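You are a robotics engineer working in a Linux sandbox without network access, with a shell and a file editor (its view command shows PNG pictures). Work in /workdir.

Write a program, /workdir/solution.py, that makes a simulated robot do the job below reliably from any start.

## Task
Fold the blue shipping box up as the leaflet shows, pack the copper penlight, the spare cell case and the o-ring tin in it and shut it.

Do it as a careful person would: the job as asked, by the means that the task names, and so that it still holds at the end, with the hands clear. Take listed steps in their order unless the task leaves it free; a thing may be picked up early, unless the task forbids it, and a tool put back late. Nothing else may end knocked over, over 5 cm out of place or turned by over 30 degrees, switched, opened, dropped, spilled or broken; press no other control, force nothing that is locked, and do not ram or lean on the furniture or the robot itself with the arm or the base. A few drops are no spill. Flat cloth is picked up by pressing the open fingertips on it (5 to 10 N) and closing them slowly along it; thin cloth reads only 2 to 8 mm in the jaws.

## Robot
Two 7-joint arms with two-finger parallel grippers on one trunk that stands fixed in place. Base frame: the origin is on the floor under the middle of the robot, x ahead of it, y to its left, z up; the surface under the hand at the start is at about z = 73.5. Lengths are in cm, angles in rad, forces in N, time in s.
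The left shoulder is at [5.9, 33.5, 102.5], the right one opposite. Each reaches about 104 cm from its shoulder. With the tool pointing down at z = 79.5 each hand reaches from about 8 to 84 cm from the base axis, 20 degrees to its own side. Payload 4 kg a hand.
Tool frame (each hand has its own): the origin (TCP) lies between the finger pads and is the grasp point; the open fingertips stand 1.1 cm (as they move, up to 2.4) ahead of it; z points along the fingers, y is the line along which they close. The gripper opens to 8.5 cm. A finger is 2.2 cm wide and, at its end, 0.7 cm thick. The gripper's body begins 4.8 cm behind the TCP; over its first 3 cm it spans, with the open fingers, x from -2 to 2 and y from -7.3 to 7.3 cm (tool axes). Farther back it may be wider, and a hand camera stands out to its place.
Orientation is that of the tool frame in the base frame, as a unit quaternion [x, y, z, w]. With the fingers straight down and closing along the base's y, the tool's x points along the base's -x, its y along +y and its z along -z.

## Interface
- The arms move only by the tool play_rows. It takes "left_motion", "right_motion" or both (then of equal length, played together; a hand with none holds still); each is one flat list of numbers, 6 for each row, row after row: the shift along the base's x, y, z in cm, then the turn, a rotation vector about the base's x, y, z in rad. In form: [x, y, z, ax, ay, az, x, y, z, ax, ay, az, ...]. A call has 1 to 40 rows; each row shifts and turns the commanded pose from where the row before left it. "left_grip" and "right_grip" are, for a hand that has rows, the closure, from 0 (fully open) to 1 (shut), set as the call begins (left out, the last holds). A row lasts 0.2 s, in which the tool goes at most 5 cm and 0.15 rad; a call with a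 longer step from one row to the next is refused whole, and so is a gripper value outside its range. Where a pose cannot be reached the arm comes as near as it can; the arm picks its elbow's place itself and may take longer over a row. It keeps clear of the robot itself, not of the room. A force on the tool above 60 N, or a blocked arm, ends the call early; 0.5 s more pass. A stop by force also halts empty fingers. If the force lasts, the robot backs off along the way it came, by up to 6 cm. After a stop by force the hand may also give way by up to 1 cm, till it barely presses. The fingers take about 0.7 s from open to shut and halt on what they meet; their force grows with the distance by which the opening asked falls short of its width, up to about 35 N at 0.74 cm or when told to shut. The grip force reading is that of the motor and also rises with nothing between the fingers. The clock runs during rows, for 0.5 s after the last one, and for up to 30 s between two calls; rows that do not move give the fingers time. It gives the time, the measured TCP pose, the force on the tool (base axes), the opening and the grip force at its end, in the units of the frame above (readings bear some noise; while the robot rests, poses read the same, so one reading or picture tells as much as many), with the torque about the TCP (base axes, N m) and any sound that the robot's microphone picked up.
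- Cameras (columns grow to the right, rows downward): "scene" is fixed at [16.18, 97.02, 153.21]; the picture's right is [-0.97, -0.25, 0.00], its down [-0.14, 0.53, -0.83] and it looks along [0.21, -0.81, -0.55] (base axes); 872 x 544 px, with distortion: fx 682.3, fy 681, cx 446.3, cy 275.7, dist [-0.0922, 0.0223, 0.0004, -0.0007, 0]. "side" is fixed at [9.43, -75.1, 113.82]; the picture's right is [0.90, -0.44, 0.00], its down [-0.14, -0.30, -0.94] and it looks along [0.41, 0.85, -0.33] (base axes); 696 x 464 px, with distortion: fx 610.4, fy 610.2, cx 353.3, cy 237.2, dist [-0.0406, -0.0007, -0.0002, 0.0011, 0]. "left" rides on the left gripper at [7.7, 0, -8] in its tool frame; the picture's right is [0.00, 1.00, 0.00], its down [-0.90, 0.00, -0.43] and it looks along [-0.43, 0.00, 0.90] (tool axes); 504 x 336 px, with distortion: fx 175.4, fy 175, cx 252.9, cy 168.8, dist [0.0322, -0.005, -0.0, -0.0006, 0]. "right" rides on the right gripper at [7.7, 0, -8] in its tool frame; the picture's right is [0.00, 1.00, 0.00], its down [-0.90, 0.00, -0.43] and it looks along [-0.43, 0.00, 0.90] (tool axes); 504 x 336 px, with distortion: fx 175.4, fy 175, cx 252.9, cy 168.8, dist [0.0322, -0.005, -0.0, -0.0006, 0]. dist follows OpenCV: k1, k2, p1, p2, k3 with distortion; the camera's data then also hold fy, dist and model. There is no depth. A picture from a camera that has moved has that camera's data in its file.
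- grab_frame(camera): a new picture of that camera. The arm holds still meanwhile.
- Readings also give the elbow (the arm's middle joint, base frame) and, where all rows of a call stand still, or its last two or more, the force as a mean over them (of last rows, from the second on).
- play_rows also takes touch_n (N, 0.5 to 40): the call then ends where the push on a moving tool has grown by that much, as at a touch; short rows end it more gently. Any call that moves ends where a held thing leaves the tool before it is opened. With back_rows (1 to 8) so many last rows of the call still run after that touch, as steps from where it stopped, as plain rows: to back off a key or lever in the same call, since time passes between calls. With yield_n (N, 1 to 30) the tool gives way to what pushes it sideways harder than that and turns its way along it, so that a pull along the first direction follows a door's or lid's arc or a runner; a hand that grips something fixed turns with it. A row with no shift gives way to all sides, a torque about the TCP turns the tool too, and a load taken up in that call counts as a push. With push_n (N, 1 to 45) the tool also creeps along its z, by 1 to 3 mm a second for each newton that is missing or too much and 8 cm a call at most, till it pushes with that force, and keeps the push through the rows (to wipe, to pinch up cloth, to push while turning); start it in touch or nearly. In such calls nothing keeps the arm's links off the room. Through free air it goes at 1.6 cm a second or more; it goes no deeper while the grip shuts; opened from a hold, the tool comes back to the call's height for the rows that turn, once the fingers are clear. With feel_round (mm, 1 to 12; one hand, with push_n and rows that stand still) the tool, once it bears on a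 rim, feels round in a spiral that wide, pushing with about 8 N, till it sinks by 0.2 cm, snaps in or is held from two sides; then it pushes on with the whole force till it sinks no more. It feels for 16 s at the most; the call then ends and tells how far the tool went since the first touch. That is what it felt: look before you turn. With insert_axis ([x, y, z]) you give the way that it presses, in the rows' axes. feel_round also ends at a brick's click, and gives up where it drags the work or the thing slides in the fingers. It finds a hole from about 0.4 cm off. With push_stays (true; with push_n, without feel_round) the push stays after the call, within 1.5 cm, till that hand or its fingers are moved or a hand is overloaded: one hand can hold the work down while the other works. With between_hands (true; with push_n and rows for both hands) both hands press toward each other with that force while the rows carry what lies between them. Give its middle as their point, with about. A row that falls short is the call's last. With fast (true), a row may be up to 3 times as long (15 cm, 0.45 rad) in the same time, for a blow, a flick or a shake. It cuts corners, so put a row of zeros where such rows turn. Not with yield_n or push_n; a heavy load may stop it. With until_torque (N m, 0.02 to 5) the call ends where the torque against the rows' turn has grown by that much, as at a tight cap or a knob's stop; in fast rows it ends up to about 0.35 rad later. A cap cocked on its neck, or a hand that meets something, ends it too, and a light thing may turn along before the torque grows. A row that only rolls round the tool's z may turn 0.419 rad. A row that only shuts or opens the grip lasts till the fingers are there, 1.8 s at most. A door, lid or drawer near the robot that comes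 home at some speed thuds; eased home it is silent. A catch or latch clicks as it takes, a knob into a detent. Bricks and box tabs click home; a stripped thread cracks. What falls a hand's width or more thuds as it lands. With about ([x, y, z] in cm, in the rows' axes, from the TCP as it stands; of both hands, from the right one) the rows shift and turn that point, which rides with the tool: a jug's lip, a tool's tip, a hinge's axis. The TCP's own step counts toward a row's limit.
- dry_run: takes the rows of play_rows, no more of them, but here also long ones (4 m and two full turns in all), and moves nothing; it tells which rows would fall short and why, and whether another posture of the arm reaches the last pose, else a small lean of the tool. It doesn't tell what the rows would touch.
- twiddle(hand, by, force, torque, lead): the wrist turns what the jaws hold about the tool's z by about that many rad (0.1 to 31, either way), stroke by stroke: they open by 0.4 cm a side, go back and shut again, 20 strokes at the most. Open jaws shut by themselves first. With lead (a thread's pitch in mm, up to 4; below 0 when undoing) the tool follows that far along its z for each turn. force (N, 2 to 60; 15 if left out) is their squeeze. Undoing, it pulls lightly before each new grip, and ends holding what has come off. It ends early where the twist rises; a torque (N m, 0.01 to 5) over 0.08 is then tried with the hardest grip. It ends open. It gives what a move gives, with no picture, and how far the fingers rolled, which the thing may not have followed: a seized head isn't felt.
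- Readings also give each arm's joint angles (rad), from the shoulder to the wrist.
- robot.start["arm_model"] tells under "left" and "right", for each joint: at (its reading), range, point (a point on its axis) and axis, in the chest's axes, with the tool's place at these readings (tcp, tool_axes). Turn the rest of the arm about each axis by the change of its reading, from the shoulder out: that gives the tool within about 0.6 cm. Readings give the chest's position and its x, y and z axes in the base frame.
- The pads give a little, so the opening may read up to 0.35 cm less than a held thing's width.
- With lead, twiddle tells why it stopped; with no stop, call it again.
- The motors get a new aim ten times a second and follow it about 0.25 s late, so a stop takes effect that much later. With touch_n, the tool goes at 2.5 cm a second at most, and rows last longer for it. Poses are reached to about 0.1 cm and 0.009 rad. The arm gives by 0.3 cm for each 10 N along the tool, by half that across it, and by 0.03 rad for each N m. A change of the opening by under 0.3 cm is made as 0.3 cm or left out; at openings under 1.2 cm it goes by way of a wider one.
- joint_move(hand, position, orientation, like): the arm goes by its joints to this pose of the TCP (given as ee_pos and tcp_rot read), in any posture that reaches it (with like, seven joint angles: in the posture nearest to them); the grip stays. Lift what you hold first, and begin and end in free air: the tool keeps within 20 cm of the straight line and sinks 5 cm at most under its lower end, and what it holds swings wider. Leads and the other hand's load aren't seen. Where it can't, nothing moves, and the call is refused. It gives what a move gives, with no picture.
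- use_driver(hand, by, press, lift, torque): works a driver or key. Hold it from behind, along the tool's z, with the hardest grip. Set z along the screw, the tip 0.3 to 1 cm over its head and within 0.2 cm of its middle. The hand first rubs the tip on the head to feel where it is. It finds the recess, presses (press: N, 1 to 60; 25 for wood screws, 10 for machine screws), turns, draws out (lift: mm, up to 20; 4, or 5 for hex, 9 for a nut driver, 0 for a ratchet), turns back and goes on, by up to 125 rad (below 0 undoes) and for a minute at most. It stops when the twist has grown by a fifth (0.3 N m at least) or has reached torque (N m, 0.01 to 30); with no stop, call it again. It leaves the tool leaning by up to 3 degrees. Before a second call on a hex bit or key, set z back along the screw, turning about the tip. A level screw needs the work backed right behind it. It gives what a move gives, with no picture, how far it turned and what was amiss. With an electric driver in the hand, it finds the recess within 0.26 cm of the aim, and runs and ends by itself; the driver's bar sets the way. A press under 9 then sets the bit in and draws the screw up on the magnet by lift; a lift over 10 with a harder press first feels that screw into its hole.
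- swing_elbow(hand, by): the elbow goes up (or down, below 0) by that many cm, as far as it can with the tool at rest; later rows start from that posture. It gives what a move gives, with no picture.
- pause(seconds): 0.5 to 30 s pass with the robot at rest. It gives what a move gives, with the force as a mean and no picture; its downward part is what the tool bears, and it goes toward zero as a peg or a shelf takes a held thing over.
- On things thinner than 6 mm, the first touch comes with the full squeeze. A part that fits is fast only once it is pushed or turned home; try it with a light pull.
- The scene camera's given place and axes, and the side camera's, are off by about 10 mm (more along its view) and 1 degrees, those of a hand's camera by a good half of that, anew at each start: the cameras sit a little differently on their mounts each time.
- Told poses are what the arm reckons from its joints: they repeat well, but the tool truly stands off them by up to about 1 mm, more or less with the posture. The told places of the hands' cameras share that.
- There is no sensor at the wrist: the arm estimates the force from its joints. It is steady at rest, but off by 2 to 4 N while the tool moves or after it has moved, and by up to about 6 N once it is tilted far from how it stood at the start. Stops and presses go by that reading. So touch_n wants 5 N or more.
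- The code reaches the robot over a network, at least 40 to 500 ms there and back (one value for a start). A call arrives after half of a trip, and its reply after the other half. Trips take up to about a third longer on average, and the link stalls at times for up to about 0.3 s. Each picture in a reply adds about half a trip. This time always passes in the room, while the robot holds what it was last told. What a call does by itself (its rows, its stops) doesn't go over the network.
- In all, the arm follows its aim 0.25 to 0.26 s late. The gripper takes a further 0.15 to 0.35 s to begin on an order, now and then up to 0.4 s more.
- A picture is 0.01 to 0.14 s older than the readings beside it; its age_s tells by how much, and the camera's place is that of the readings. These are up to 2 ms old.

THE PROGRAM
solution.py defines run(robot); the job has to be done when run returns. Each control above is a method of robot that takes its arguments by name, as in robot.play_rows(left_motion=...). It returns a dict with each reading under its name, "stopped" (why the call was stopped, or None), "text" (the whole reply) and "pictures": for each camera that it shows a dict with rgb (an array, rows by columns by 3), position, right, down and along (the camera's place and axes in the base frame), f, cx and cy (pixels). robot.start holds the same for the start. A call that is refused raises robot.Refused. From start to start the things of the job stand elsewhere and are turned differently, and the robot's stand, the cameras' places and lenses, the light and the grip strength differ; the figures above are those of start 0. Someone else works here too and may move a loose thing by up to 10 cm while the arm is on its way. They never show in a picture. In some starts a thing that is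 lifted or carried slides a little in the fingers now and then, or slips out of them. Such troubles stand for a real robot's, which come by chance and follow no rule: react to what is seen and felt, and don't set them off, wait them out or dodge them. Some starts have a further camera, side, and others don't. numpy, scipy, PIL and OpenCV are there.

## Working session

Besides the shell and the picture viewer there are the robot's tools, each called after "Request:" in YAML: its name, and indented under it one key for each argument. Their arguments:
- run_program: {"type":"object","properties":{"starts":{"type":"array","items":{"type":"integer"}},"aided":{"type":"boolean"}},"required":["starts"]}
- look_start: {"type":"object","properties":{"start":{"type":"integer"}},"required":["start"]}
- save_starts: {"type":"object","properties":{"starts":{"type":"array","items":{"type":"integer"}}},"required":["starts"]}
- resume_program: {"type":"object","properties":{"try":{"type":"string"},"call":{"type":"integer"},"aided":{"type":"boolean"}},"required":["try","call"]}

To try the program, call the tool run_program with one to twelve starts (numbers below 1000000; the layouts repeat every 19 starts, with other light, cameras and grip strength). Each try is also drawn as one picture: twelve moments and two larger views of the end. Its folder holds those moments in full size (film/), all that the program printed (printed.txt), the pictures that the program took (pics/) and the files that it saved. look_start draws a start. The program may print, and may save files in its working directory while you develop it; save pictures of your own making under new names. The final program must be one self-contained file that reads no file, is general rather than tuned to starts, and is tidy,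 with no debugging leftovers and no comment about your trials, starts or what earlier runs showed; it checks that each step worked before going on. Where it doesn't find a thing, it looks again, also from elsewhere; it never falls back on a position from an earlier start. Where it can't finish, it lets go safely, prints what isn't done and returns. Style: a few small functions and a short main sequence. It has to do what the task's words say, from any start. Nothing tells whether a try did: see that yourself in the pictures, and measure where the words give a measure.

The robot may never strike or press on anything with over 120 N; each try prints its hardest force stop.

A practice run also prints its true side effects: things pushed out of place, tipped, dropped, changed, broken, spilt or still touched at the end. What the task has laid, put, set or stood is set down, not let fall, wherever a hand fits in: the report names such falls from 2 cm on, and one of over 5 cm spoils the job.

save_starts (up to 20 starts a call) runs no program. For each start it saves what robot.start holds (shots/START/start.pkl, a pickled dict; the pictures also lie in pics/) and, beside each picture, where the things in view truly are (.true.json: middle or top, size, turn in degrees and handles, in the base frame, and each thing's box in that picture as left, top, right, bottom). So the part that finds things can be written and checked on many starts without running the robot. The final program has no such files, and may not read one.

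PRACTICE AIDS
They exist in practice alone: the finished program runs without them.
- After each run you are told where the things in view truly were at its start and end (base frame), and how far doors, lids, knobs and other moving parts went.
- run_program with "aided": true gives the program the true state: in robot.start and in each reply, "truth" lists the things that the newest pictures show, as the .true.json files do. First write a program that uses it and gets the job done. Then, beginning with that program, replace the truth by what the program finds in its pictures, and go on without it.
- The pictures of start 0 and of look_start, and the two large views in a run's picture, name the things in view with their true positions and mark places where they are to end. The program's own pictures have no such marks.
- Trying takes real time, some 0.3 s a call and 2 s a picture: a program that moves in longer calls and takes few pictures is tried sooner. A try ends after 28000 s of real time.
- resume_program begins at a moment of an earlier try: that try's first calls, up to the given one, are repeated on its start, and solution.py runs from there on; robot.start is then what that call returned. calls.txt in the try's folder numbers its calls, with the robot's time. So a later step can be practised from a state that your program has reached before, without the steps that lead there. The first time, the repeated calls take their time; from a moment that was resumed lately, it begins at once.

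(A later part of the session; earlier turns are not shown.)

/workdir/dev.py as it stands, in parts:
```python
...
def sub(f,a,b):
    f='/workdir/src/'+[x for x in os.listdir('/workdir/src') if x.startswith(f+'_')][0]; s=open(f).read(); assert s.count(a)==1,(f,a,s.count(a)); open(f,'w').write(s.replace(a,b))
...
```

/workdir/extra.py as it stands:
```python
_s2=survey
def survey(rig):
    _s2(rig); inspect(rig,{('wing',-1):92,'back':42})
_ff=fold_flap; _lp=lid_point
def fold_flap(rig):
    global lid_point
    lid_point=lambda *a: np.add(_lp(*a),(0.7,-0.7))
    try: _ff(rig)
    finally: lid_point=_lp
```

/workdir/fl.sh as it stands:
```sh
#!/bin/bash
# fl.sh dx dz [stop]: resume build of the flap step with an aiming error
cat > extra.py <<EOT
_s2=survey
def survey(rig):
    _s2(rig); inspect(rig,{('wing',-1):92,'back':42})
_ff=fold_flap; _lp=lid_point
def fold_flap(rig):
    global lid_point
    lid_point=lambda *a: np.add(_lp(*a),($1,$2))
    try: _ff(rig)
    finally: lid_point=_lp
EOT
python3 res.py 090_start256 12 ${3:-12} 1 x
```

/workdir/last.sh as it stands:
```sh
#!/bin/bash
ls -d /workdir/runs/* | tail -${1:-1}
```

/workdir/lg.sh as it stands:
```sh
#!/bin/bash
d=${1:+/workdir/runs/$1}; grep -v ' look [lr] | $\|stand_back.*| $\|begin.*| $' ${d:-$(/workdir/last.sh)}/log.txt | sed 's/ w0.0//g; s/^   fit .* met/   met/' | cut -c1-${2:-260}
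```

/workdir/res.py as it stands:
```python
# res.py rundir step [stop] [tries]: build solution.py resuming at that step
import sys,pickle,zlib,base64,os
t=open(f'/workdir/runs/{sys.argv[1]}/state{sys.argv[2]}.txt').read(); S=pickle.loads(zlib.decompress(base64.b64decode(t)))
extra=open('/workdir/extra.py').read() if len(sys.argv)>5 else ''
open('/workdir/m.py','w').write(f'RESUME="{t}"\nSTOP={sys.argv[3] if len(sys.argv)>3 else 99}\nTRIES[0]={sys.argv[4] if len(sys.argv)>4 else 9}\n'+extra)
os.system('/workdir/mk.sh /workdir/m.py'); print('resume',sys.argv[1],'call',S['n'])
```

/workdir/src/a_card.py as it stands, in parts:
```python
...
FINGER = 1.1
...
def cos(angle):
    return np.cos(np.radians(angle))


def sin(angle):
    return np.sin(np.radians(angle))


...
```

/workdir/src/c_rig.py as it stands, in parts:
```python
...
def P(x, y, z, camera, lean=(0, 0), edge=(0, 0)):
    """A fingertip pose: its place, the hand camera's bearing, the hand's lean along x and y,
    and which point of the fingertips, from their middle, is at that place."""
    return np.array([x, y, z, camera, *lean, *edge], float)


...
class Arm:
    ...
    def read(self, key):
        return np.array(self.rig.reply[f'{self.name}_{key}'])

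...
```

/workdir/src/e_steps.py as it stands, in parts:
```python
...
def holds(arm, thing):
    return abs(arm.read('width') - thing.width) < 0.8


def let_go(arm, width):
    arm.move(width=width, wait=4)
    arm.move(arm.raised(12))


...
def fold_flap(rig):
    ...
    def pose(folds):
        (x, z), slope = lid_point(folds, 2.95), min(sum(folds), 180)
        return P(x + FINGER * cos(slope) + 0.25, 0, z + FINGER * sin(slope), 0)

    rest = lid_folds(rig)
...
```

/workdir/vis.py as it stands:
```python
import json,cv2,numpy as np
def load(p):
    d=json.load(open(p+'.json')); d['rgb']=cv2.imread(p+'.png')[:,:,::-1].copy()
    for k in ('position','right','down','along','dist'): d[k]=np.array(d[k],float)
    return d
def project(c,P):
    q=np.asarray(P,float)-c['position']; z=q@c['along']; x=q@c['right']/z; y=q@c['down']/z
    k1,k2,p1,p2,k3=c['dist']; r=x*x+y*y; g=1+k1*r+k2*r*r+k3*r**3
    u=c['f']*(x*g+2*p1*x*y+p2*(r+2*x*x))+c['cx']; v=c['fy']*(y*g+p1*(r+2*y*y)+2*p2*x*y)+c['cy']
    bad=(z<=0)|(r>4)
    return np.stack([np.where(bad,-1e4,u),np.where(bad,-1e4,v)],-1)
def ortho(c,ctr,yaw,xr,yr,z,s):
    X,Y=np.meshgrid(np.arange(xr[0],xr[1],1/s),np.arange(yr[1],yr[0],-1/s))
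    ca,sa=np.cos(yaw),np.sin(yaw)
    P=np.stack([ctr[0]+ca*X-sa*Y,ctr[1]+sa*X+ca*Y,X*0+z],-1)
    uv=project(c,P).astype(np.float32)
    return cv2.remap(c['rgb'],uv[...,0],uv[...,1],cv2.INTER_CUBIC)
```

```bash
cd /workdir && ./lg.sh "" 200 | grep 'fold_flap\|err\|PRINT\|Error'
```

```text
   err 0.11,-0.26 0.1 fW 93/92 BW 38/-1
[282] 757s fold_flap b:12.41,0.04,11.35 F 0,0,2 e10 (oth -3,-0,24) | BW=35
[283] 759s fold_flap b:16.07,0.06,16.39 F -0,-1,2 e10 (oth -3,-0,24) | 
   err 0.05,-0.21 0.0 BW 32/35 FLAP 30/32
```

```bash
cd /workdir && python3 - <<'EOF'
from dev import sub
sub('e',"""        return P(x + FINGER * cos(slope) + 0.25, 0, z + FINGER * sin(slope), 0)
""","""        return P(x + FINGER * cos(slope) + 0.25, 0, z + FINGER * sin(slope), 0, (min(28, 180 - slope), 0))
""")
s=open('fl.sh').read()
s=s.replace("EOT\npython3","""_mv=Arm.move
def mv(self,*path,**k):
    if sys._getframe(1).f_code.co_name=='fold_flap' and k.get('wait') and ${4:-0}:
        for p in path[:-1]: _mv(self,p,step=k['step'])
        path=path[-1:]
    _mv(self,*path,**k)
Arm.move=mv
EOT
python3""")
open('fl.sh','w').write(s)
EOF
./fl.sh -0.5 0.5 12 1
```

```text
resume 090_start256 call 271
```

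Request:
resume_program:
  try: "090_start256"
  call: 271
  aided: true

```text
start 256: the program ran to its end; ended at 782 s after 25 calls; force stops 0; side effects: none; picture: runs/094_start256/film.png
truly, at the start (base frame, cm): blue shipping box middle [48.8, 2.3, 73.6], turned -72.0 degrees; copper penlight middle [53.4, 26.4, 74.5], turned -86.0 degrees; blue shipping box inside top [49.0, 2.3, 73.8], turned -72.0 degrees; spare cell case middle [64.1, -13.0, 74.4], turned 112.0 degrees; o-ring tin middle [50.8, -17.8, 74.4], turned 175.0 degrees; blue shipping box left back ear middle [53.4, 15.9, 73.6], turned to 0.0 degrees (shut 90.0, open 0.0); blue shipping box left side middle [45.3, 13.3, 73.6], turned to 0.0 degrees (shut 90.0, open 0.0); blue shipping box left lid wing middle [61.7, 17.4, 73.6], turned to 0.0 degrees (shut 90.0, open 0.0); ribbed parts rest middle [55.0, -31.5, 74.1], turned -90.0 degrees; lamp thumb nut middle [56.5, -45.0, 82.3], turned -90.0 degrees; pack cell middle [47.6, 40.8, 77.1], turned -90.0 degrees; pack cell middle [43.4, 40.8, 77.1], turned -90.0 degrees; blue shipping box right front ear middle [44.0, -11.4, 73.6], turned to -0.0 degrees (shut 90.0, open 0.0); blue shipping box left front ear middle [36.9, 10.6, 73.6], turned to -0.0 degrees (shut 90.0, open 0.0); blue shipping box back wall middle [57.0, 4.9, 73.6], turned to -0.0 degrees (shut 90.0, open 0.0); blue shipping box right side middle [52.3, -8.7, 73.6], turned to 0.0 degrees (shut 90.0, open 0.0)
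truly, at the end (base frame, cm): blue shipping box middle [47.0, -7.1, 73.6], turned -1.0 degrees; copper penlight middle [70.0, 26.2, 74.5], turned -133.0 degrees; blue shipping box inside top [47.0, -6.9, 73.8], turned -1.0 degrees; spare cell case middle [72.5, -16.4, 74.4], turned 142.0 degrees; o-ring tin middle [62.2, -19.4, 74.4], turned -139.0 degrees; blue shipping box lid flap middle [47.3, 8.2, 87.5], turned to 67.5 degrees (shut 90.0, open 0.0); blue shipping box wall top middle [47.0, -12.9, 78.5], turned to 88.4 degrees (shut 90.0, open 0.0); blue shipping box lid middle [47.2, 6.2, 81.1], turned to 20.7 degrees (shut 90.0, open 0.0); blue shipping box left lid wing middle [38.7, 5.0, 82.3], turned to 94.8 degrees (shut 90.0, open 0.0); blue shipping box right lid wing middle [55.9, 4.7, 82.3], turned to 91.7 degrees (shut 90.0, open 0.0); blue shipping box inner wall middle [47.0, -12.5, 76.1], turned to 90.8 degrees (shut 90.0, open 0.0); blue shipping box front wall middle [46.9, -13.2, 76.1], turned to 89.4 degrees (shut 90.0, open 0.0); blue shipping box right front ear middle [53.2, -13.0, 76.0], turned to 89.6 degrees (shut 90.0, open 0.0); blue shipping box right side middle [56.2, -7.2, 76.1], turned to 90.2 degrees (shut 90.0, open 0.0); blue shipping box left side middle [37.9, -6.9, 76.1], turned to 90.1 degrees (shut 90.0, open 0.0); blue shipping box right back ear middle [53.6, -1.1, 76.0], turned to 85.9 degrees (shut 90.0, open 0.0)
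truly, parts that move: blue shipping box left back ear turns from 90 (shut) to 0 (open) degrees: 0 at the start, 0 to 86.4 on the way, 86.3 at the end; blue shipping box left side turns from 90 (shut) to 0 (open) degrees: 0 at the start, 0 to 90.2 on the way, 90.1 at the end; blue shipping box left lid wing turns from 90 (shut) to 0 (open) degrees: 0 at the start, 0 to 94.8 on the way, 94.8 at the end; blue shipping box right front ear turns from 90 (shut) to 0 (open) degrees: -0 at the start, -0 to 89.6 on the way, 89.6 at the end; blue shipping box left front ear turns from 90 (shut) to 0 (open) degrees: -0 at the start, -0 to -0 on the way, -0 at the end; blue shipping box back wall turns from 90 (shut) to 0 (open) degrees: -0 at the start, -0 to 39.8 on the way, 31.5 at the end; blue shipping box right side turns from 90 (shut) to 0 (open) degrees: 0 at the start, 0 to 90.2 on the way, 90.2 at the end; blue shipping box lid flap turns from 90 (shut) to 0 (open) degrees: 32.8 at the start, 32.8 to 119.5 on the way, 67.5 at the end
```

```bash
cd /workdir && ./lg.sh "" 200 | grep ' mv \|err\|PRINT\|Error'
```

```text
   err 0.11,-0.26 0.1 fW 93/92 BW 38/-1
[281] 750s mv f:-5.47,-0.02,5.24 F -4,-0,25 e22 | 
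[282] 752s mv b:14.90,-0.03,16.16 F 1,0,4 e19 (oth -4,-0,24) | LID=24 FLAP=52
[283] 753s mv b:14.05,-0.02,15.93 F 3,-1,4 e19 (oth -4,-1,24) | LID=27 FLAP=60
[284] 754s mv b:13.14,-0.03,15.55 F 1,-2,4 e19 (oth -4,-1,24) | LID=30 FLAP=71
[285] 755s mv b:12.46,-0.04,14.94 F 1,-2,4 e20 (oth -4,-0,25) | FLAP=83
[286] 756s mv b:11.89,-0.03,14.41 F 1,0,4 e15 (oth -4,-1,24) | FLAP=93
[287] 758s mv b:11.56,0.01,13.67 F 1,-0,3 e11 (oth -3,-1,24) | BW=31 FLAP=103
[288] 759s mv b:11.26,0.01,13.07 F 2,-1,4 e8 (oth -4,-0,25) | FLAP=112
[289] 763s mv b:11.12,0.05,12.59 F 3,-2,4 e8 (oth -4,-0,25) | FLAP=120
[290] 766s mv b:14.87,0.03,17.60 F -1,1,0 e19 (oth -4,-0,25) | LID=21 FLAP=68
   err 0.06,-0.15 0.0 BW 33/32 FLAP 68/68
```

```bash
cd /workdir && python3 - <<'EOF'
from dev import sub
sub('e',"np.linspace(rest + [-8, 2, 26], [*rest[:2] + [-6, 8], 132], 8)]","np.linspace(rest + [-6, 3, 26], [*rest[:2] + [-1, 8], 134], 8)]")
sub('e','''"""Set a fingertip on the flap's edge and push it round towards the lid's own crease, so that the lid stays up."""''','''"""Push the flap's edge round with the fingers pointing at the lid's own crease, so that the lid stays up."""''')
EOF
./fl.sh -0.6 0.6 12 1
```

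```text
resume 090_start256 call 271
```

Request:
resume_program:
  try: "090_start256"
  call: 271
  aided: true

```text
start 256: the program ran to its end; ended at 782 s after 25 calls; force stops 0; side effects: none; picture: runs/095_start256/film.png
truly, at the start (base frame, cm): blue shipping box middle [48.8, 2.3, 73.6], turned -72.0 degrees; copper penlight middle [53.4, 26.4, 74.5], turned -86.0 degrees; blue shipping box inside top [49.0, 2.3, 73.8], turned -72.0 degrees; spare cell case middle [64.1, -13.0, 74.4], turned 112.0 degrees; o-ring tin middle [50.8, -17.8, 74.4], turned 175.0 degrees; blue shipping box left back ear middle [53.4, 15.9, 73.6], turned to 0.0 degrees (shut 90.0, open 0.0); blue shipping box left side middle [45.3, 13.3, 73.6], turned to 0.0 degrees (shut 90.0, open 0.0); blue shipping box left lid wing middle [61.7, 17.4, 73.6], turned to 0.0 degrees (shut 90.0, open 0.0); ribbed parts rest middle [55.0, -31.5, 74.1], turned -90.0 degrees; lamp thumb nut middle [56.5, -45.0, 82.3], turned -90.0 degrees; pack cell middle [47.6, 40.8, 77.1], turned -90.0 degrees; pack cell middle [43.4, 40.8, 77.1], turned -90.0 degrees; blue shipping box right front ear middle [44.0, -11.4, 73.6], turned to -0.0 degrees (shut 90.0, open 0.0); blue shipping box left front ear middle [36.9, 10.6, 73.6], turned to -0.0 degrees (shut 90.0, open 0.0); blue shipping box back wall middle [57.0, 4.9, 73.6], turned to -0.0 degrees (shut 90.0, open 0.0); blue shipping box right side middle [52.3, -8.7, 73.6], turned to 0.0 degrees (shut 90.0, open 0.0)
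truly, at the end (base frame, cm): blue shipping box middle [47.1, -7.1, 73.6], turned -1.0 degrees; copper penlight middle [70.0, 26.2, 74.5], turned -133.0 degrees; blue shipping box inside top [47.1, -6.9, 73.8], turned -1.0 degrees; spare cell case middle [72.5, -16.4, 74.4], turned 142.0 degrees; o-ring tin middle [62.2, -19.4, 74.4], turned -139.0 degrees; blue shipping box lid flap middle [47.3, 8.8, 87.6], turned to 50.9 degrees (shut 90.0, open 0.0); blue shipping box wall top middle [47.0, -12.9, 78.5], turned to 88.2 degrees (shut 90.0, open 0.0); blue shipping box lid middle [47.3, 6.2, 81.1], turned to 20.1 degrees (shut 90.0, open 0.0); blue shipping box left lid wing middle [38.7, 5.0, 82.3], turned to 94.8 degrees (shut 90.0, open 0.0); blue shipping box right lid wing middle [55.9, 4.8, 82.3], turned to 91.7 degrees (shut 90.0, open 0.0); blue shipping box inner wall middle [47.0, -12.6, 76.1], turned to 90.9 degrees (shut 90.0, open 0.0); blue shipping box front wall middle [47.0, -13.3, 76.1], turned to 89.4 degrees (shut 90.0, open 0.0); blue shipping box right front ear middle [53.2, -13.0, 76.0], turned to 89.6 degrees (shut 90.0, open 0.0); blue shipping box right side middle [56.2, -7.2, 76.1], turned to 90.2 degrees (shut 90.0, open 0.0); blue shipping box left side middle [37.9, -7.0, 76.1], turned to 90.1 degrees (shut 90.0, open 0.0); blue shipping box right back ear middle [53.6, -1.2, 76.0], turned to 85.9 degrees (shut 90.0, open 0.0)
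truly, parts that move: blue shipping box left back ear turns from 90 (shut) to 0 (open) degrees: 0 at the start, 0 to 86.4 on the way, 86.3 at the end; blue shipping box left side turns from 90 (shut) to 0 (open) degrees: 0 at the start, 0 to 90.2 on the way, 90.1 at the end; blue shipping box left lid wing turns from 90 (shut) to 0 (open) degrees: 0 at the start, 0 to 94.8 on the way, 94.8 at the end; blue shipping box right front ear turns from 90 (shut) to 0 (open) degrees: -0 at the start, -0 to 89.6 on the way, 89.6 at the end; blue shipping box left front ear turns from 90 (shut) to 0 (open) degrees: -0 at the start, -0 to -0 on the way, -0 at the end; blue shipping box back wall turns from 90 (shut) to 0 (open) degrees: -0 at the start, -0 to 39.8 on the way, 35.3 at the end; blue shipping box right side turns from 90 (shut) to 0 (open) degrees: 0 at the start, 0 to 90.2 on the way, 90.2 at the end; blue shipping box lid flap turns from 90 (shut) to 0 (open) degrees: 32.8 at the start, 32.8 to 100.7 on the way, 50.9 at the end
```

```bash
cd /workdir && ./lg.sh "" 200 | grep ' mv b\|err\|PRINT\|Error'; ./fl.sh 0.6 -0.5 99 0
```

```text
   err 0.11,-0.26 0.1 fW 93/92 BW 38/-1
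[282] 752s mv b:14.16,0.03,16.56 F 1,-1,3 e19 (oth -5,0,26) | LID=24 FLAP=52
[283] 753s mv b:13.11,0.03,16.32 F 3,-0,4 e19 (oth -5,0,26) | LID=28 FLAP=62
[284] 754s mv b:12.26,0.02,15.90 F 1,-0,4 e19 (oth -5,0,26) | LID=31 FLAP=72
[285] 756s mv b:11.47,0.06,15.36 F 2,-1,3 e18 (oth -4,0,26) | FLAP=84
[286] 757s mv b:10.90,0.08,14.70 F 1,-1,4 e13 (oth -4,0,25) | FLAP=92
[287] 758s mv b:10.45,0.08,14.03 F 0,-0,3 e9 (oth -4,0,26) | BW=32 FLAP=101
[288] 759s mv b:10.12,0.07,13.42 F 1,-1,2 e8 (oth -5,0,26) | BW=35 LID=20 FLAP=51
[289] 763s mv b:10.05,0.07,13.03 F 0,2,1 e8 (oth -4,0,26) | 
[290] 766s mv b:14.82,0.06,17.63 F 0,-1,1 e19 (oth -4,0,26) | 
   err 0.11,-0.22 0.1 BW 33/35 FLAP 50/51
resume 090_start256 call 271
```

Request:
resume_program:
  try: "090_start256"
  call: 271
  aided: true

```text
start 256: the program ran to its end; ended at 892 s after 95 calls; force stops 0; side effects: none; picture: runs/096_start256/film.png
truly, at the start (base frame, cm): blue shipping box middle [48.8, 2.3, 73.6], turned -72.0 degrees; copper penlight middle [53.4, 26.4, 74.5], turned -86.0 degrees; blue shipping box inside top [49.0, 2.3, 73.8], turned -72.0 degrees; spare cell case middle [64.1, -13.0, 74.4], turned 112.0 degrees; o-ring tin middle [50.8, -17.8, 74.4], turned 175.0 degrees; blue shipping box left back ear middle [53.4, 15.9, 73.6], turned to 0.0 degrees (shut 90.0, open 0.0); blue shipping box left side middle [45.3, 13.3, 73.6], turned to 0.0 degrees (shut 90.0, open 0.0); blue shipping box left lid wing middle [61.7, 17.4, 73.6], turned to 0.0 degrees (shut 90.0, open 0.0); ribbed parts rest middle [55.0, -31.5, 74.1], turned -90.0 degrees; lamp thumb nut middle [56.5, -45.0, 82.3], turned -90.0 degrees; pack cell middle [47.6, 40.8, 77.1], turned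 -90.0 degrees; pack cell middle [43.4, 40.8, 77.1], turned -90.0 degrees; blue shipping box right front ear middle [44.0, -11.4, 73.6], turned to -0.0 degrees (shut 90.0, open 0.0); blue shipping box left front ear middle [36.9, 10.6, 73.6], turned to -0.0 degrees (shut 90.0, open 0.0); blue shipping box back wall middle [57.0, 4.9, 73.6], turned to -0.0 degrees (shut 90.0, open 0.0); blue shipping box right side middle [52.3, -8.7, 73.6], turned to 0.0 degrees (shut 90.0, open 0.0)
truly, at the end (base frame, cm): blue shipping box middle [47.1, -7.2, 73.6], turned -1.0 degrees; copper penlight middle [45.3, -3.9, 74.8], turned -91.0 degrees; blue shipping box inside top [47.1, -7.0, 73.8], turned -1.0 degrees; spare cell case middle [72.5, -16.2, 74.4], turned 140.0 degrees; o-ring tin middle [62.2, -19.4, 74.4], turned -139.0 degrees; blue shipping box lid flap middle [47.3, 9.1, 87.0], turned to 65.9 degrees (shut 90.0, open 0.0); blue shipping box wall top middle [47.0, -13.0, 78.5], turned to 88.4 degrees (shut 90.0, open 0.0); blue shipping box lid middle [47.3, 6.4, 80.8], turned to 16.4 degrees (shut 90.0, open 0.0); blue shipping box left lid wing middle [38.7, 5.4, 82.1], turned to 94.8 degrees (shut 90.0, open 0.0); blue shipping box right lid wing middle [55.9, 5.1, 82.1], turned to 91.7 degrees (shut 90.0, open 0.0); blue shipping box inner wall middle [47.0, -12.7, 76.1], turned to 90.8 degrees (shut 90.0, open 0.0); blue shipping box front wall middle [47.0, -13.4, 76.1], turned to 89.4 degrees (shut 90.0, open 0.0); blue shipping box right front ear middle [53.2, -13.1, 76.0], turned to 89.6 degrees (shut 90.0, open 0.0); blue shipping box right side middle [56.2, -7.3, 76.1], turned to 90.2 degrees (shut 90.0, open 0.0); blue shipping box left side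 middle [37.9, -7.1, 76.1], turned to 90.1 degrees (shut 90.0, open 0.0); blue shipping box right back ear middle [53.6, -1.3, 76.0], turned to 85.9 degrees (shut 90.0, open 0.0)
truly, parts that move: blue shipping box left back ear turns from 90 (shut) to 0 (open) degrees: 0 at the start, 0 to 86.4 on the way, 86.3 at the end; blue shipping box left side turns from 90 (shut) to 0 (open) degrees: 0 at the start, 0 to 90.2 on the way, 90.1 at the end; blue shipping box left lid wing turns from 90 (shut) to 0 (open) degrees: 0 at the start, 0 to 94.8 on the way, 94.8 at the end; blue shipping box right front ear turns from 90 (shut) to 0 (open) degrees: -0 at the start, -0 to 89.6 on the way, 89.6 at the end; blue shipping box left front ear turns from 90 (shut) to 0 (open) degrees: -0 at the start, -0 to 89.6 on the way, 89.6 at the end; blue shipping box back wall turns from 90 (shut) to 0 (open) degrees: -0 at the start, -0 to 39.8 on the way, 35 at the end; blue shipping box right side turns from 90 (shut) to 0 (open) degrees: 0 at the start, 0 to 90.2 on the way, 90.2 at the end; blue shipping box lid flap turns from 90 (shut) to 0 (open) degrees: 32.8 at the start, 32.8 to 123.6 on the way, 65.9 at the end
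```

```bash
cd /workdir && ./lg.sh "" 160 | grep 'FLAP=\|err\|PRINT\|Error\|find\|END\|step'; cp keep/v086.py solution.py
```

```text
[272] 728s stand_back b:24.84,0.22,20.05 F 1,-1,0 w5.1 e10 f:-5.14,-0.22,19.96 F -0,0,2 e10 | box 0.2,0.0 0 FW=89 TOP=89 IW=90 LID=21 FLAP=33 nS=90 nW=95 fS=90 
   find o-ring tin 62.12,-19.50,90.00 true [62.2, -19.4, 74.4] -49.0 0
   err 0.11,-0.26 0.1 fW 93/92 BW 38/-1
== step 12 call 275 fold the lid flap
[282] 757s mv b:11.31,0.03,11.99 F 2,-0,4 e8 (oth -2,-1,24) | BW=28 LID=31 FLAP=124
[283] 760s mv b:16.03,0.03,16.54 F 0,2,1 e19 (oth -3,-1,24) | LID=16 FLAP=66
   err 0.07,-0.22 0.0 BW 30/28 FLAP 64/66
== step 13 call 289 pack the copper penlight
   find copper penlight None true [70.0, 26.2, 74.5] -43.0 0
   find copper penlight None true [70.0, 26.2, 74.5] -43.0 0
   find copper penlight None true [70.0, 26.2, 74.5] -43.0 0
   find copper penlight None true [70.0, 26.2, 74.5] -43.0 0
   find copper penlight None true [70.0, 26.2, 74.5] -43.0 0
   find copper penlight None true [70.0, 26.2, 74.5] -43.0 0
   find copper penlight 69.25,26.88,135.00 true [70.0, 26.2, 74.5] -43.0 0
   find copper penlight 69.69,26.44,137.73 true [70.0, 26.2, 74.5] -43.0 0
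   find copper penlight 44.75,-3.88,180.00 true [45.3, -3.9, 74.8] -1.0 0
   err 0.07,-0.21 -0.1
== step 14 call 329 pack the spare cell case
   find spare cell case 72.31,-16.45,51.34 true [72.5, -16.4, 74.4] 232.0 0
   find spare cell case 72.31,-16.45,51.34 true [72.5, -16.4, 74.4] 232.0 0
   find copper penlight 43.12,-3.38,180.00 true [45.3, -3.9, 74.8] -1.0 0
   find spare cell case 72.28,-16.40,51.34 true [72.5, -16.4, 74.4] 232.0 0
   find spare cell case None true [72.5, -16.2, 74.4] 230.0 0
   find spare cell case None true [72.5, -16.2, 74.4] 230.0 0
   find spare cell case None true [72.5, -16.2, 74.4] 230.0 0
   find spare cell case None true [72.5, -16.2, 74.4] 230.0 0
   find spare cell case None true [72.5, -16.2, 74.4] 230.0 0
   find spare cell case None true [72.5, -16.2, 74.4] 230.0 0
   find spare cell case None true [72.5, -16.2, 74.4] 230.0 0
   find spare cell case 70.62,-16.50,90.00 true [72.5, -16.2, 74.4] 230.0 0
PRINT pack the spare cell case: the spare cell case slipped out
   err 0.06,-0.21 -0.0
END no more tries
```

```bash
cd /workdir && python3 - <<'EOF'
from dev import sub
sub('e',"[*rest[:2] + [-1, 8], 134], 8)]","[*rest[:2] + [-6, 8], 133], 8)]")
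sub('e',"FINGER * cos(slope) + 0.25, 0,","FINGER * cos(slope) + 0.4, 0,")
sub('e',"""        let_go(arm, thing.width + 0.9)
        rig.places[thing][:2] = arm.aim[0][:2]
""","""        if holds(arm, thing):
            rig.places[thing][:2] = arm.aim[0][:2]
        let_go(arm, thing.width + 0.9)
""")
EOF
sed -n '/step 14/,$p' runs/096_start256/log.txt | grep 'pick_up\|lower\|carry' | cut -c1-230
sed -i 's/${3:-12} 1 x/${3:-12} 4 x/' fl.sh; ./fl.sh -0.6 0.6 99 0
```

```text
[330] 845s pick_up f:-5.47,-17.17,20.00 F 0,0,3 w6.6 e8 | 
[333] 850s pick_up f:-8.69,-25.56,19.96 F 1,-0,4 w6.2 e6 | 
[346] 0s carry look r | 
resume 090_start256 call 271
```

Request:
resume_program:
  try: "090_start256"
  call: 271
  aided: true

```text
start 256: the program ran to its end; ended at 1027 s after 144 calls; force stops 0; side effects: none; picture: runs/097_start256/film.png
truly, at the start (base frame, cm): blue shipping box middle [48.8, 2.3, 73.6], turned -72.0 degrees; copper penlight middle [53.4, 26.4, 74.5], turned -86.0 degrees; blue shipping box inside top [49.0, 2.3, 73.8], turned -72.0 degrees; spare cell case middle [64.1, -13.0, 74.4], turned 112.0 degrees; o-ring tin middle [50.8, -17.8, 74.4], turned 175.0 degrees; blue shipping box left back ear middle [53.4, 15.9, 73.6], turned to 0.0 degrees (shut 90.0, open 0.0); blue shipping box left side middle [45.3, 13.3, 73.6], turned to 0.0 degrees (shut 90.0, open 0.0); blue shipping box left lid wing middle [61.7, 17.4, 73.6], turned to 0.0 degrees (shut 90.0, open 0.0); ribbed parts rest middle [55.0, -31.5, 74.1], turned -90.0 degrees; lamp thumb nut middle [56.5, -45.0, 82.3], turned -90.0 degrees; pack cell middle [47.6, 40.8, 77.1], turned -90.0 degrees; pack cell middle [43.4, 40.8, 77.1], turned -90.0 degrees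; blue shipping box right front ear middle [44.0, -11.4, 73.6], turned to -0.0 degrees (shut 90.0, open 0.0); blue shipping box left front ear middle [36.9, 10.6, 73.6], turned to -0.0 degrees (shut 90.0, open 0.0); blue shipping box back wall middle [57.0, 4.9, 73.6], turned to -0.0 degrees (shut 90.0, open 0.0); blue shipping box right side middle [52.3, -8.7, 73.6], turned to 0.0 degrees (shut 90.0, open 0.0)
truly, at the end (base frame, cm): blue shipping box middle [47.2, -7.8, 73.6], turned -2.0 degrees; copper penlight middle [45.7, -3.9, 74.8], turned 83.0 degrees; blue shipping box inside top [47.2, -7.6, 73.8], turned -2.0 degrees; spare cell case middle [43.6, -8.9, 74.7], turned 88.0 degrees; o-ring tin middle [52.1, -8.3, 74.7], turned 144.0 degrees; blue shipping box wall top middle [47.1, -13.7, 78.5], turned to 88.0 degrees (shut 90.0, open 0.0); blue shipping box lid middle [47.2, -7.1, 78.1], turned to 95.5 degrees (shut 90.0, open 0.0); blue shipping box inner wall middle [47.1, -13.3, 76.1], turned to 91.2 degrees (shut 90.0, open 0.0); blue shipping box front wall middle [47.0, -14.0, 76.1], turned to 89.4 degrees (shut 90.0, open 0.0); blue shipping box lid flap middle [47.1, -12.8, 75.9], turned to 84.2 degrees (shut 90.0, open 0.0); blue shipping box right lid wing middle [55.9, -7.5, 76.4], turned to 91.7 degrees (shut 90.0, open 0.0); blue shipping box left lid wing middle [38.7, -7.1, 76.4], turned to 94.8 degrees (shut 90.0, open 0.0); blue shipping box right side middle [56.3, -8.1, 76.1], turned to 90.2 degrees (shut 90.0, open 0.0); blue shipping box left side middle [38.1, -7.6, 76.1], turned to 90.1 degrees (shut 90.0, open 0.0); blue shipping box back wall middle [47.4, -1.5, 76.1], turned to 87.6 degrees (shut 90.0, open 0.0); blue shipping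 box right back ear middle [53.8, -2.1, 76.0], turned to 89.4 degrees (shut 90.0, open 0.0)
truly, parts that move: blue shipping box left back ear turns from 90 (shut) to 0 (open) degrees: 0 at the start, 0 to 90.1 on the way, 89.4 at the end; blue shipping box left side turns from 90 (shut) to 0 (open) degrees: 0 at the start, 0 to 90.2 on the way, 90.1 at the end; blue shipping box left lid wing turns from 90 (shut) to 0 (open) degrees: 0 at the start, 0 to 94.8 on the way, 94.8 at the end; blue shipping box right front ear turns from 90 (shut) to 0 (open) degrees: -0 at the start, -0 to 89.6 on the way, 89.6 at the end; blue shipping box left front ear turns from 90 (shut) to 0 (open) degrees: -0 at the start, -0 to 89.6 on the way, 89.6 at the end; blue shipping box back wall turns from 90 (shut) to 0 (open) degrees: -0 at the start, -0 to 90.5 on the way, 87.6 at the end; blue shipping box right side turns from 90 (shut) to 0 (open) degrees: 0 at the start, 0 to 90.2 on the way, 90.2 at the end; blue shipping box lid flap turns from 90 (shut) to 0 (open) degrees: 32.8 at the start, 32.8 to 114.4 on the way, 84.2 at the end
```

```bash
cd /workdir && ./lg.sh "" 200 | grep 'FLAP=\|err\|PRINT\|Error\|find spare\|END\|step\|!!'; cp keep/v086.py solution.py
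```

```text
[272] 728s stand_back b:24.84,0.22,20.05 F 1,-1,0 w5.1 e10 f:-5.14,-0.22,19.96 F -0,0,2 e10 | box 0.2,0.0 0 FW=89 TOP=89 IW=90 LID=21 FLAP=33 nS=90 nW=95 fS=90 fEf=90 fEb=86 fW=92
   err 0.11,-0.26 0.1 fW 93/92 BW 38/-1
== step 12 call 275 fold the lid flap
[282] 758s mv b:11.22,0.07,12.69 F 2,-1,4 e8 (oth -4,-0,25) | BW=29 LID=30 FLAP=114
[283] 760s mv b:14.94,0.08,17.73 F 0,-1,-0 e19 (oth -4,-0,25) | LID=20 FLAP=64
   err 0.12,-0.26 0.1 BW 33/29 FLAP 64/64
== step 13 call 289 pack the copper penlight
[316] 820s mv b:23.59,12.74,6.81 F 0,2,2 e12 !! stopped: stopped in row 14 (left hand): the held thing left the tool; the commanded pose is now the measured one | 
PRINT pack the copper penlight: the copper penlight slipped out
   err 0.14,-0.25 0.0
   err 0.09,-0.24 0.0
== step 14 call 349 pack the spare cell case
   find spare cell case 72.33,-16.44,51.34 true [72.5, -16.4, 74.4] 232.0 0
   find spare cell case 72.33,-16.44,51.34 true [72.5, -16.4, 74.4] 232.0 0
   find spare cell case 72.38,-16.38,51.34 true [72.5, -16.4, 74.4] 232.0 0
   find spare cell case 43.00,-8.00,90.00 true [43.5, -8.2, 80.6] 179.0 0
   find spare cell case 43.00,-8.62,180.00 true [43.4, -8.7, 74.7] 179.0 0
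   err 0.02,-0.14 -0.0
== step 15 call 372 pack the o-ring tin
   err 0.05,-0.23 0.5
== step 16 call 392 shut the lid
[401] 976s mv (oth 6,2,9) f:-4.66,-0.03,6.07 F -7,-0,1 e25 | FLAP=98
[402] 978s mv b:-2.88,-0.08,7.96 F 6,-0,6 e14 | LID=72 FLAP=111
[403] 978s mv f:-4.86,-0.03,6.13 F -4,0,2 e25 | FLAP=104
[405] 981s mv f:-9.10,0.05,6.25 F 1,1,2 e26 | LID=79 FLAP=98
[406] 990s mv b:-3.65,-0.08,5.27 F 2,3,15 e14 | box -0.0,-0.3 0 LID=93 FLAP=87
[409] 1009s mv b:-3.65,-0.03,6.56 F 1,-0,1 e14 | BW=88 LID=96 FLAP=84
   err 0.11,0.03 -0.3 BW 85/88 LID 96/96 FLAP 68/84
```

```bash
cd /workdir && cat src/[a-y]_*.py > solution.py && python3 -c "import solution" && grep -c "truth\|open(" solution.py; cp solution.py keep/v098.py; cp -r src keep/src098; diff keep/v090.py keep/v098.py
```

```text
0
645c645
<     for spot in (rig.places.get(thing, rig.middle()), *product((44, 32, 56), (18, -18))):
---
>     for spot in (rig.places.get(thing, rig.middle()), *product((44, 32, 56, 68), (18, -18))):
753a754,755
>         if holds(arm, thing):
>             rig.places[thing][:2] = arm.aim[0][:2]
755d756
<         rig.places[thing][:2] = arm.aim[0][:2]
1065c1066
<     """Set a fingertip on the flap's edge and push it round towards the lid's own crease, so that the lid stays up."""
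---
>     """Push the flap's edge round with the fingers pointing at the lid's own crease, so that the lid stays up."""
1068c1069
<         return P(x + FINGER * cos(slope) + 0.25, 0, z + FINGER * sin(slope), 0)
---
>         return P(x + FINGER * cos(slope) + 0.4, 0, z + FINGER * sin(slope), 0, (min(28, 180 - slope), 0))
1071c1072
<     path = [pose((rest[0] - 6, rest[1] + 8, angle)) for angle in np.linspace(rest[2] + 12, 132, 8)]
---
>     path = [pose(folds) for folds in np.linspace(rest + [-6, 3, 26], [*rest[:2] + [-6, 8], 133], 8)]
1073,1074c1074,1075
<     rig.back.move(pose(rest) - P(0, 0, 0.4, 0), *path, step=0.5, wait=15)
<     rig.back.move(*path[:1:-1], step=1)
---
>     rig.back.move(*path, step=0.5, wait=15)
>     rig.back.move(*path[:1:-1], pose(rest), step=1)
```

Request:
run_program:
  starts: [257,258,259,260,261,262,263,264,265,266]

```text
start 257: the program ran to its end; ended at 880 s after 340 calls; force stops 0; side effects: none; picture: runs/098_start257/film.png
truly, at the start (base frame, cm): blue shipping box middle [54.1, -3.5, 73.6], turned -117.0 degrees; copper penlight middle [71.9, 15.4, 74.5], turned 86.0 degrees; blue shipping box inside top [54.3, -3.6, 73.8], turned -117.0 degrees; spare cell case middle [59.8, -27.7, 74.4], turned 5.0 degrees; o-ring tin middle [44.6, -29.4, 74.4], turned 175.0 degrees; blue shipping box right back ear middle [56.4, -17.7, 73.6], turned to 0.0 degrees (shut 90.0, open 0.0); blue shipping box right side middle [48.8, -13.8, 73.6], turned to 0.0 degrees (shut 90.0, open 0.0); blue shipping box left front ear middle [51.7, 10.7, 73.6], turned to -0.0 degrees (shut 90.0, open 0.0); ribbed parts rest middle [55.0, -41.5, 74.1], turned -90.0 degrees; pack cell middle [43.4, 30.8, 77.1],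 turned -90.0 degrees; pack cell middle [47.6, 30.8, 77.1], turned -90.0 degrees; blue shipping box inner wall middle [41.7, 2.9, 73.6], turned to -0.0 degrees (shut 90.0, open 0.0); blue shipping box wall top middle [44.1, 1.7, 73.6], turned to -0.0 degrees (shut 90.0, open 0.0); blue shipping box front wall middle [46.5, 0.4, 73.6], turned to -0.0 degrees (shut 90.0, open 0.0); blue shipping box right front ear middle [41.0, -9.8, 73.6], turned to -0.0 degrees (shut 90.0, open 0.0); lamp thumb nut middle [56.5, -55.0, 82.3], turned -90.0 degrees
truly, at the end (base frame, cm): blue shipping box middle [50.4, 5.7, 73.6], turned -177.0 degrees; copper penlight middle [49.0, 1.7, 74.8], turned -87.0 degrees; blue shipping box inside top [50.4, 5.5, 73.8], turned -177.0 degrees; spare cell case middle [46.8, 6.7, 74.7], turned -86.0 degrees; o-ring tin middle [55.1, 6.4, 74.7], turned 133.0 degrees; blue shipping box wall top middle [50.1, 11.5, 78.5], turned to 87.8 degrees (shut 90.0, open 0.0); blue shipping box lid middle [50.4, 5.0, 78.3], turned to 93.9 degrees (shut 90.0, open 0.0); blue shipping box lid flap middle [50.2, 10.7, 76.2], turned to 85.7 degrees (shut 90.0, open 0.0); blue shipping box inner wall middle [50.1, 11.2, 76.1], turned to 91.4 degrees (shut 90.0, open 0.0); blue shipping box front wall middle [50.1, 11.9, 76.1], turned to 89.4 degrees (shut 90.0, open 0.0); blue shipping box left front ear middle [56.4, 11.9, 76.1], turned to 89.6 degrees (shut 90.0, open 0.0); blue shipping box right front ear middle [43.9, 11.2, 76.1], turned to 89.6 degrees (shut 90.0, open 0.0); blue shipping box left lid wing middle [59.0, 5.7, 76.5], turned to 93.5 degrees (shut 90.0, open 0.0); blue shipping box right lid wing middle [41.9, 4.8, 76.5], turned to 93.8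 degrees (shut 90.0, open 0.0); blue shipping box left side middle [59.6, 6.2, 76.1], turned to 89.6 degrees (shut 90.0, open 0.0); blue shipping box right side middle [41.3, 5.2, 76.1], turned to 89.6 degrees (shut 90.0, open 0.0)
truly, parts that move: blue shipping box right back ear turns from 90 (shut) to 0 (open) degrees: 0 at the start, -20 to 159.3 on the way, 90 at the end; blue shipping box right side turns from 90 (shut) to 0 (open) degrees: 0 at the start, 0 to 143.2 on the way, 89.6 at the end; blue shipping box left front ear turns from 90 (shut) to 0 (open) degrees: -0 at the start, -12.6 to 159 on the way, 89.6 at the end; blue shipping box inner wall turns from 90 (shut) to 0 (open) degrees: -0 at the start, -0.1 to 137.6 on the way, 91.4 at the end; blue shipping box wall top turns from 90 (shut) to 0 (open) degrees: -0 at the start, -0 to 90.5 on the way, 87.8 at the end; blue shipping box front wall turns from 90 (shut) to 0 (open) degrees: -0 at the start, -0.1 to 92.2 on the way, 89.4 at the end; blue shipping box right front ear turns from 90 (shut) to 0 (open) degrees: -0 at the start, -20 to 158.3 on the way, 89.6 at the end; blue shipping box left side turns from 90 (shut) to 0 (open) degrees: 0 at the start, 0 to 140.6 on the way, 89.6 at the end

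start 258: the program ran to its end; ended at 850 s after 334 calls; force stops 0; side effects: none; picture: runs/098_start258/film.png
truly, at the start (base frame, cm): blue shipping box middle [46.7, -9.4, 73.6], turned 75.0 degrees; copper penlight middle [42.5, 16.3, 74.5], turned 45.0 degrees; blue shipping box inside top [46.5, -9.4, 73.8], turned 75.0 degrees; spare cell case middle [29.9, -27.8, 74.4], turned 31.0 degrees; o-ring tin middle [44.6, -31.6, 74.4], turned -63.0 degrees; lamp thumb nut middle [46.5, -55.0, 82.3], turned -90.0 degrees; front frame middle [46.5, -60.0, 81.1], turned -90.0 degrees; cover pane middle [46.5, -60.0, 80.4], turned -90.0 degrees; reflector block middle [46.5, -60.0, 79.2], turned -90.0 degrees; burnt board middle [55.5, -41.5, 74.9], turned -90.0 degrees; spacer plate middle [46.5, -60.0, 78.0], turned -90.0 degrees; new board middle [46.5, -60.0, 77.5], turned -90.0 degrees; leaflet middle [77.4, -60.0, 86.8], turned -90.0 degrees; blue shipping box right back ear middle [41.5, 4.0, 73.6], turned to 0.0 degrees (shut 90.0, open 0.0); blue shipping box right side middle [49.8, 1.7, 73.6], turned to 0.0 degrees (shut 90.0, open 0.0); ribbed parts rest middle [45.0, -41.5, 74.1], turned -90.0 degrees
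truly, at the end (base frame, cm): blue shipping box middle [44.1, -17.5, 73.6], turned 1.0 degrees; copper penlight middle [42.3, -13.7, 74.8], turned 88.0 degrees; blue shipping box inside top [44.1, -17.3, 73.8], turned 1.0 degrees; spare cell case middle [40.6, -18.7, 74.7], turned 91.0 degrees; o-ring tin middle [49.0, -17.8, 74.7], turned -136.0 degrees; blue shipping box wall top middle [44.2, -23.3, 78.5], turned to 88.7 degrees (shut 90.0, open 0.0); blue shipping box lid middle [44.1, -16.8, 78.1], turned to 95.5 degrees (shut 90.0, open 0.0); blue shipping box inner wall middle [44.2, -22.9, 76.1], turned to 90.4 degrees (shut 90.0, open 0.0); blue shipping box front wall middle [44.2, -23.6, 76.1], turned to 89.4 degrees (shut 90.0, open 0.0); blue shipping box lid flap middle [44.2, -22.5, 75.9], turned to 84.2 degrees (shut 90.0, open 0.0); blue shipping box left front ear middle [38.0, -23.4, 76.0], turned to 89.6 degrees (shut 90.0, open 0.0); blue shipping box right front ear middle [50.4, -23.2, 76.0], turned to 89.6 degrees (shut 90.0, open 0.0); blue shipping box left lid wing middle [35.5, -17.0, 76.4], turned to 92.3 degrees (shut 90.0, open 0.0); blue shipping box left side middle [35.0, -17.6, 76.1], turned to 90.2 degrees (shut 90.0, open 0.0); blue shipping box right lid wing middle [52.7, -16.8, 76.4], turned to 93.2 degrees (shut 90.0, open 0.0); blue shipping box right side middle [53.2, -17.3, 76.1], turned to 90.2 degrees (shut 90.0, open 0.0)
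truly, parts that move: blue shipping box right back ear turns from 90 (shut) to 0 (open) degrees: 0 at the start, -17.6 to 158.1 on the way, 86.2 at the end; blue shipping box right side turns from 90 (shut) to 0 (open) degrees: 0 at the start, 0 to 142.4 on the way, 90.2 at the end; blue shipping box left side turns from 90 (shut) to 0 (open) degrees: 0 at the start, 0 to 143 on the way, 90.2 at the end; blue shipping box left back ear turns from 90 (shut) to 0 (open) degrees: 0 at the start, -19.5 to 158.9 on the way, 90 at the end; blue shipping box right lid wing turns from 90 (shut) to 0 (open) degrees: 0 at the start, 0 to 165 on the way, 93.2 at the end; blue shipping box left front ear turns from 90 (shut) to 0 (open) degrees: -0 at the start, -19.5 to 158.2 on the way, 89.6 at the end; blue shipping box back wall turns from 90 (shut) to 0 (open) degrees: -0 at the start, -0.8 to 90.6 on the way, 87.6 at the end; blue shipping box left lid wing turns from 90 (shut) to 0 (open) degrees: 0 at the start, 0 to 163.5 on the way, 92.3 at the end

start 259: the program ran to its end; ended at 884 s after 357 calls; force stops 0; side effects: none; picture: runs/098_start259/film.png
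truly, at the start (base frame, cm): blue shipping box middle [39.1, -7.1, 73.6], turned -76.0 degrees; copper penlight middle [54.5, 17.1, 74.5], turned 33.0 degrees; blue shipping box inside top [39.2, -7.1, 73.8], turned -76.0 degrees; spare cell case middle [48.7, -28.3, 74.4], turned 86.0 degrees; o-ring tin middle [36.9, -32.1, 74.4], turned 95.0 degrees; lamp thumb nut middle [46.5, -55.0, 82.3], turned -90.0 degrees; burnt board middle [55.5, -41.5, 74.9], turned -90.0 degrees; ribbed parts rest middle [45.0, -41.5, 74.1], turned -90.0 degrees; blue shipping box left back ear middle [44.6, 6.1, 73.6], turned to 0.0 degrees (shut 90.0, open 0.0); blue shipping box left lid wing middle [53.0, 7.1, 73.6], turned to 0.0 degrees (shut 90.0, open 0.0); blue shipping box left side middle [36.3, 4.1, 73.6], turned to 0.0 degrees (shut 90.0, open 0.0); front frame middle [46.5, -60.0, 81.1], turned -90.0 degrees; cover pane middle [46.5, -60.0, 80.4], turned -90.0 degrees; reflector block middle [46.5, -60.0, 79.2], turned -90.0 degrees; blue shipping box back wall middle [47.4, -5.1, 73.6], turned to -0.0 degrees (shut 90.0, open 0.0); blue shipping box lid middle [55.2, -3.2, 73.6], turned to -0.0 degrees (shut 90.0, open 0.0)
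truly, at the end (base frame, cm): blue shipping box middle [43.6, -16.3, 73.6], turned -1.0 degrees; copper penlight middle [41.7, -12.3, 74.8], turned 85.0 degrees; blue shipping box inside top [43.6, -16.1, 73.8], turned -1.0 degrees; spare cell case middle [40.2, -17.4, 74.7], turned 89.0 degrees; o-ring tin middle [48.7, -16.6, 74.7], turned 33.0 degrees; blue shipping box wall top middle [43.5, -22.1, 78.5], turned to 87.3 degrees (shut 90.0, open 0.0); blue shipping box lid middle [43.6, -15.6, 78.3], turned to 94.2 degrees (shut 90.0, open 0.0); blue shipping box lid flap middle [43.5, -21.3, 76.1], turned to 85.5 degrees (shut 90.0, open 0.0); blue shipping box inner wall middle [43.5, -21.8, 76.1], turned to 91.8 degrees (shut 90.0, open 0.0); blue shipping box front wall middle [43.5, -22.5, 76.1], turned to 89.4 degrees (shut 90.0, open 0.0); blue shipping box left front ear middle [37.3, -22.1, 76.1], turned to 89.6 degrees (shut 90.0, open 0.0); blue shipping box right front ear middle [49.8, -22.2, 76.1], turned to 89.6 degrees (shut 90.0, open 0.0); blue shipping box left lid wing middle [35.0, -15.7, 76.5], turned to 92.5 degrees (shut 90.0, open 0.0); blue shipping box right lid wing middle [52.2, -15.9, 76.5], turned to 94.9 degrees (shut 90.0, open 0.0); blue shipping box left side middle [34.4, -16.2, 76.1], turned to 89.6 degrees (shut 90.0, open 0.0); blue shipping box right side middle [52.8, -16.4, 76.1], turned to 89.6 degrees (shut 90.0, open 0.0)
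truly, parts that move: blue shipping box left back ear turns from 90 (shut) to 0 (open) degrees: 0 at the start, -14.8 to 159.1 on the way, 90 at the end; blue shipping box left lid wing turns from 90 (shut) to 0 (open) degrees: 0 at the start, 0 to 163.8 on the way, 92.5 at the end; blue shipping box left side turns from 90 (shut) to 0 (open) degrees: 0 at the start, 0 to 141.6 on the way, 89.6 at the end; blue shipping box back wall turns from 90 (shut) to 0 (open) degrees: -0 at the start, -0.4 to 90.6 on the way, 87.5 at the end; blue shipping box lid turns from 90 (shut) to 0 (open) degrees: -0 at the start, -0.2 to 94.2 on the way, 94.2 at the end; blue shipping box right side turns from 90 (shut) to 0 (open) degrees: 0 at the start, 0 to 143.6 on the way, 89.6 at the end; blue shipping box right front ear turns from 90 (shut) to 0 (open) degrees: -0 at the start, -20.9 to 159 on the way, 89.6 at the end; blue shipping box right back ear turns from 90 (shut) to 0 (open) degrees: 0 at the start, -20.8 to 156.9 on the way, 85.4 at the end

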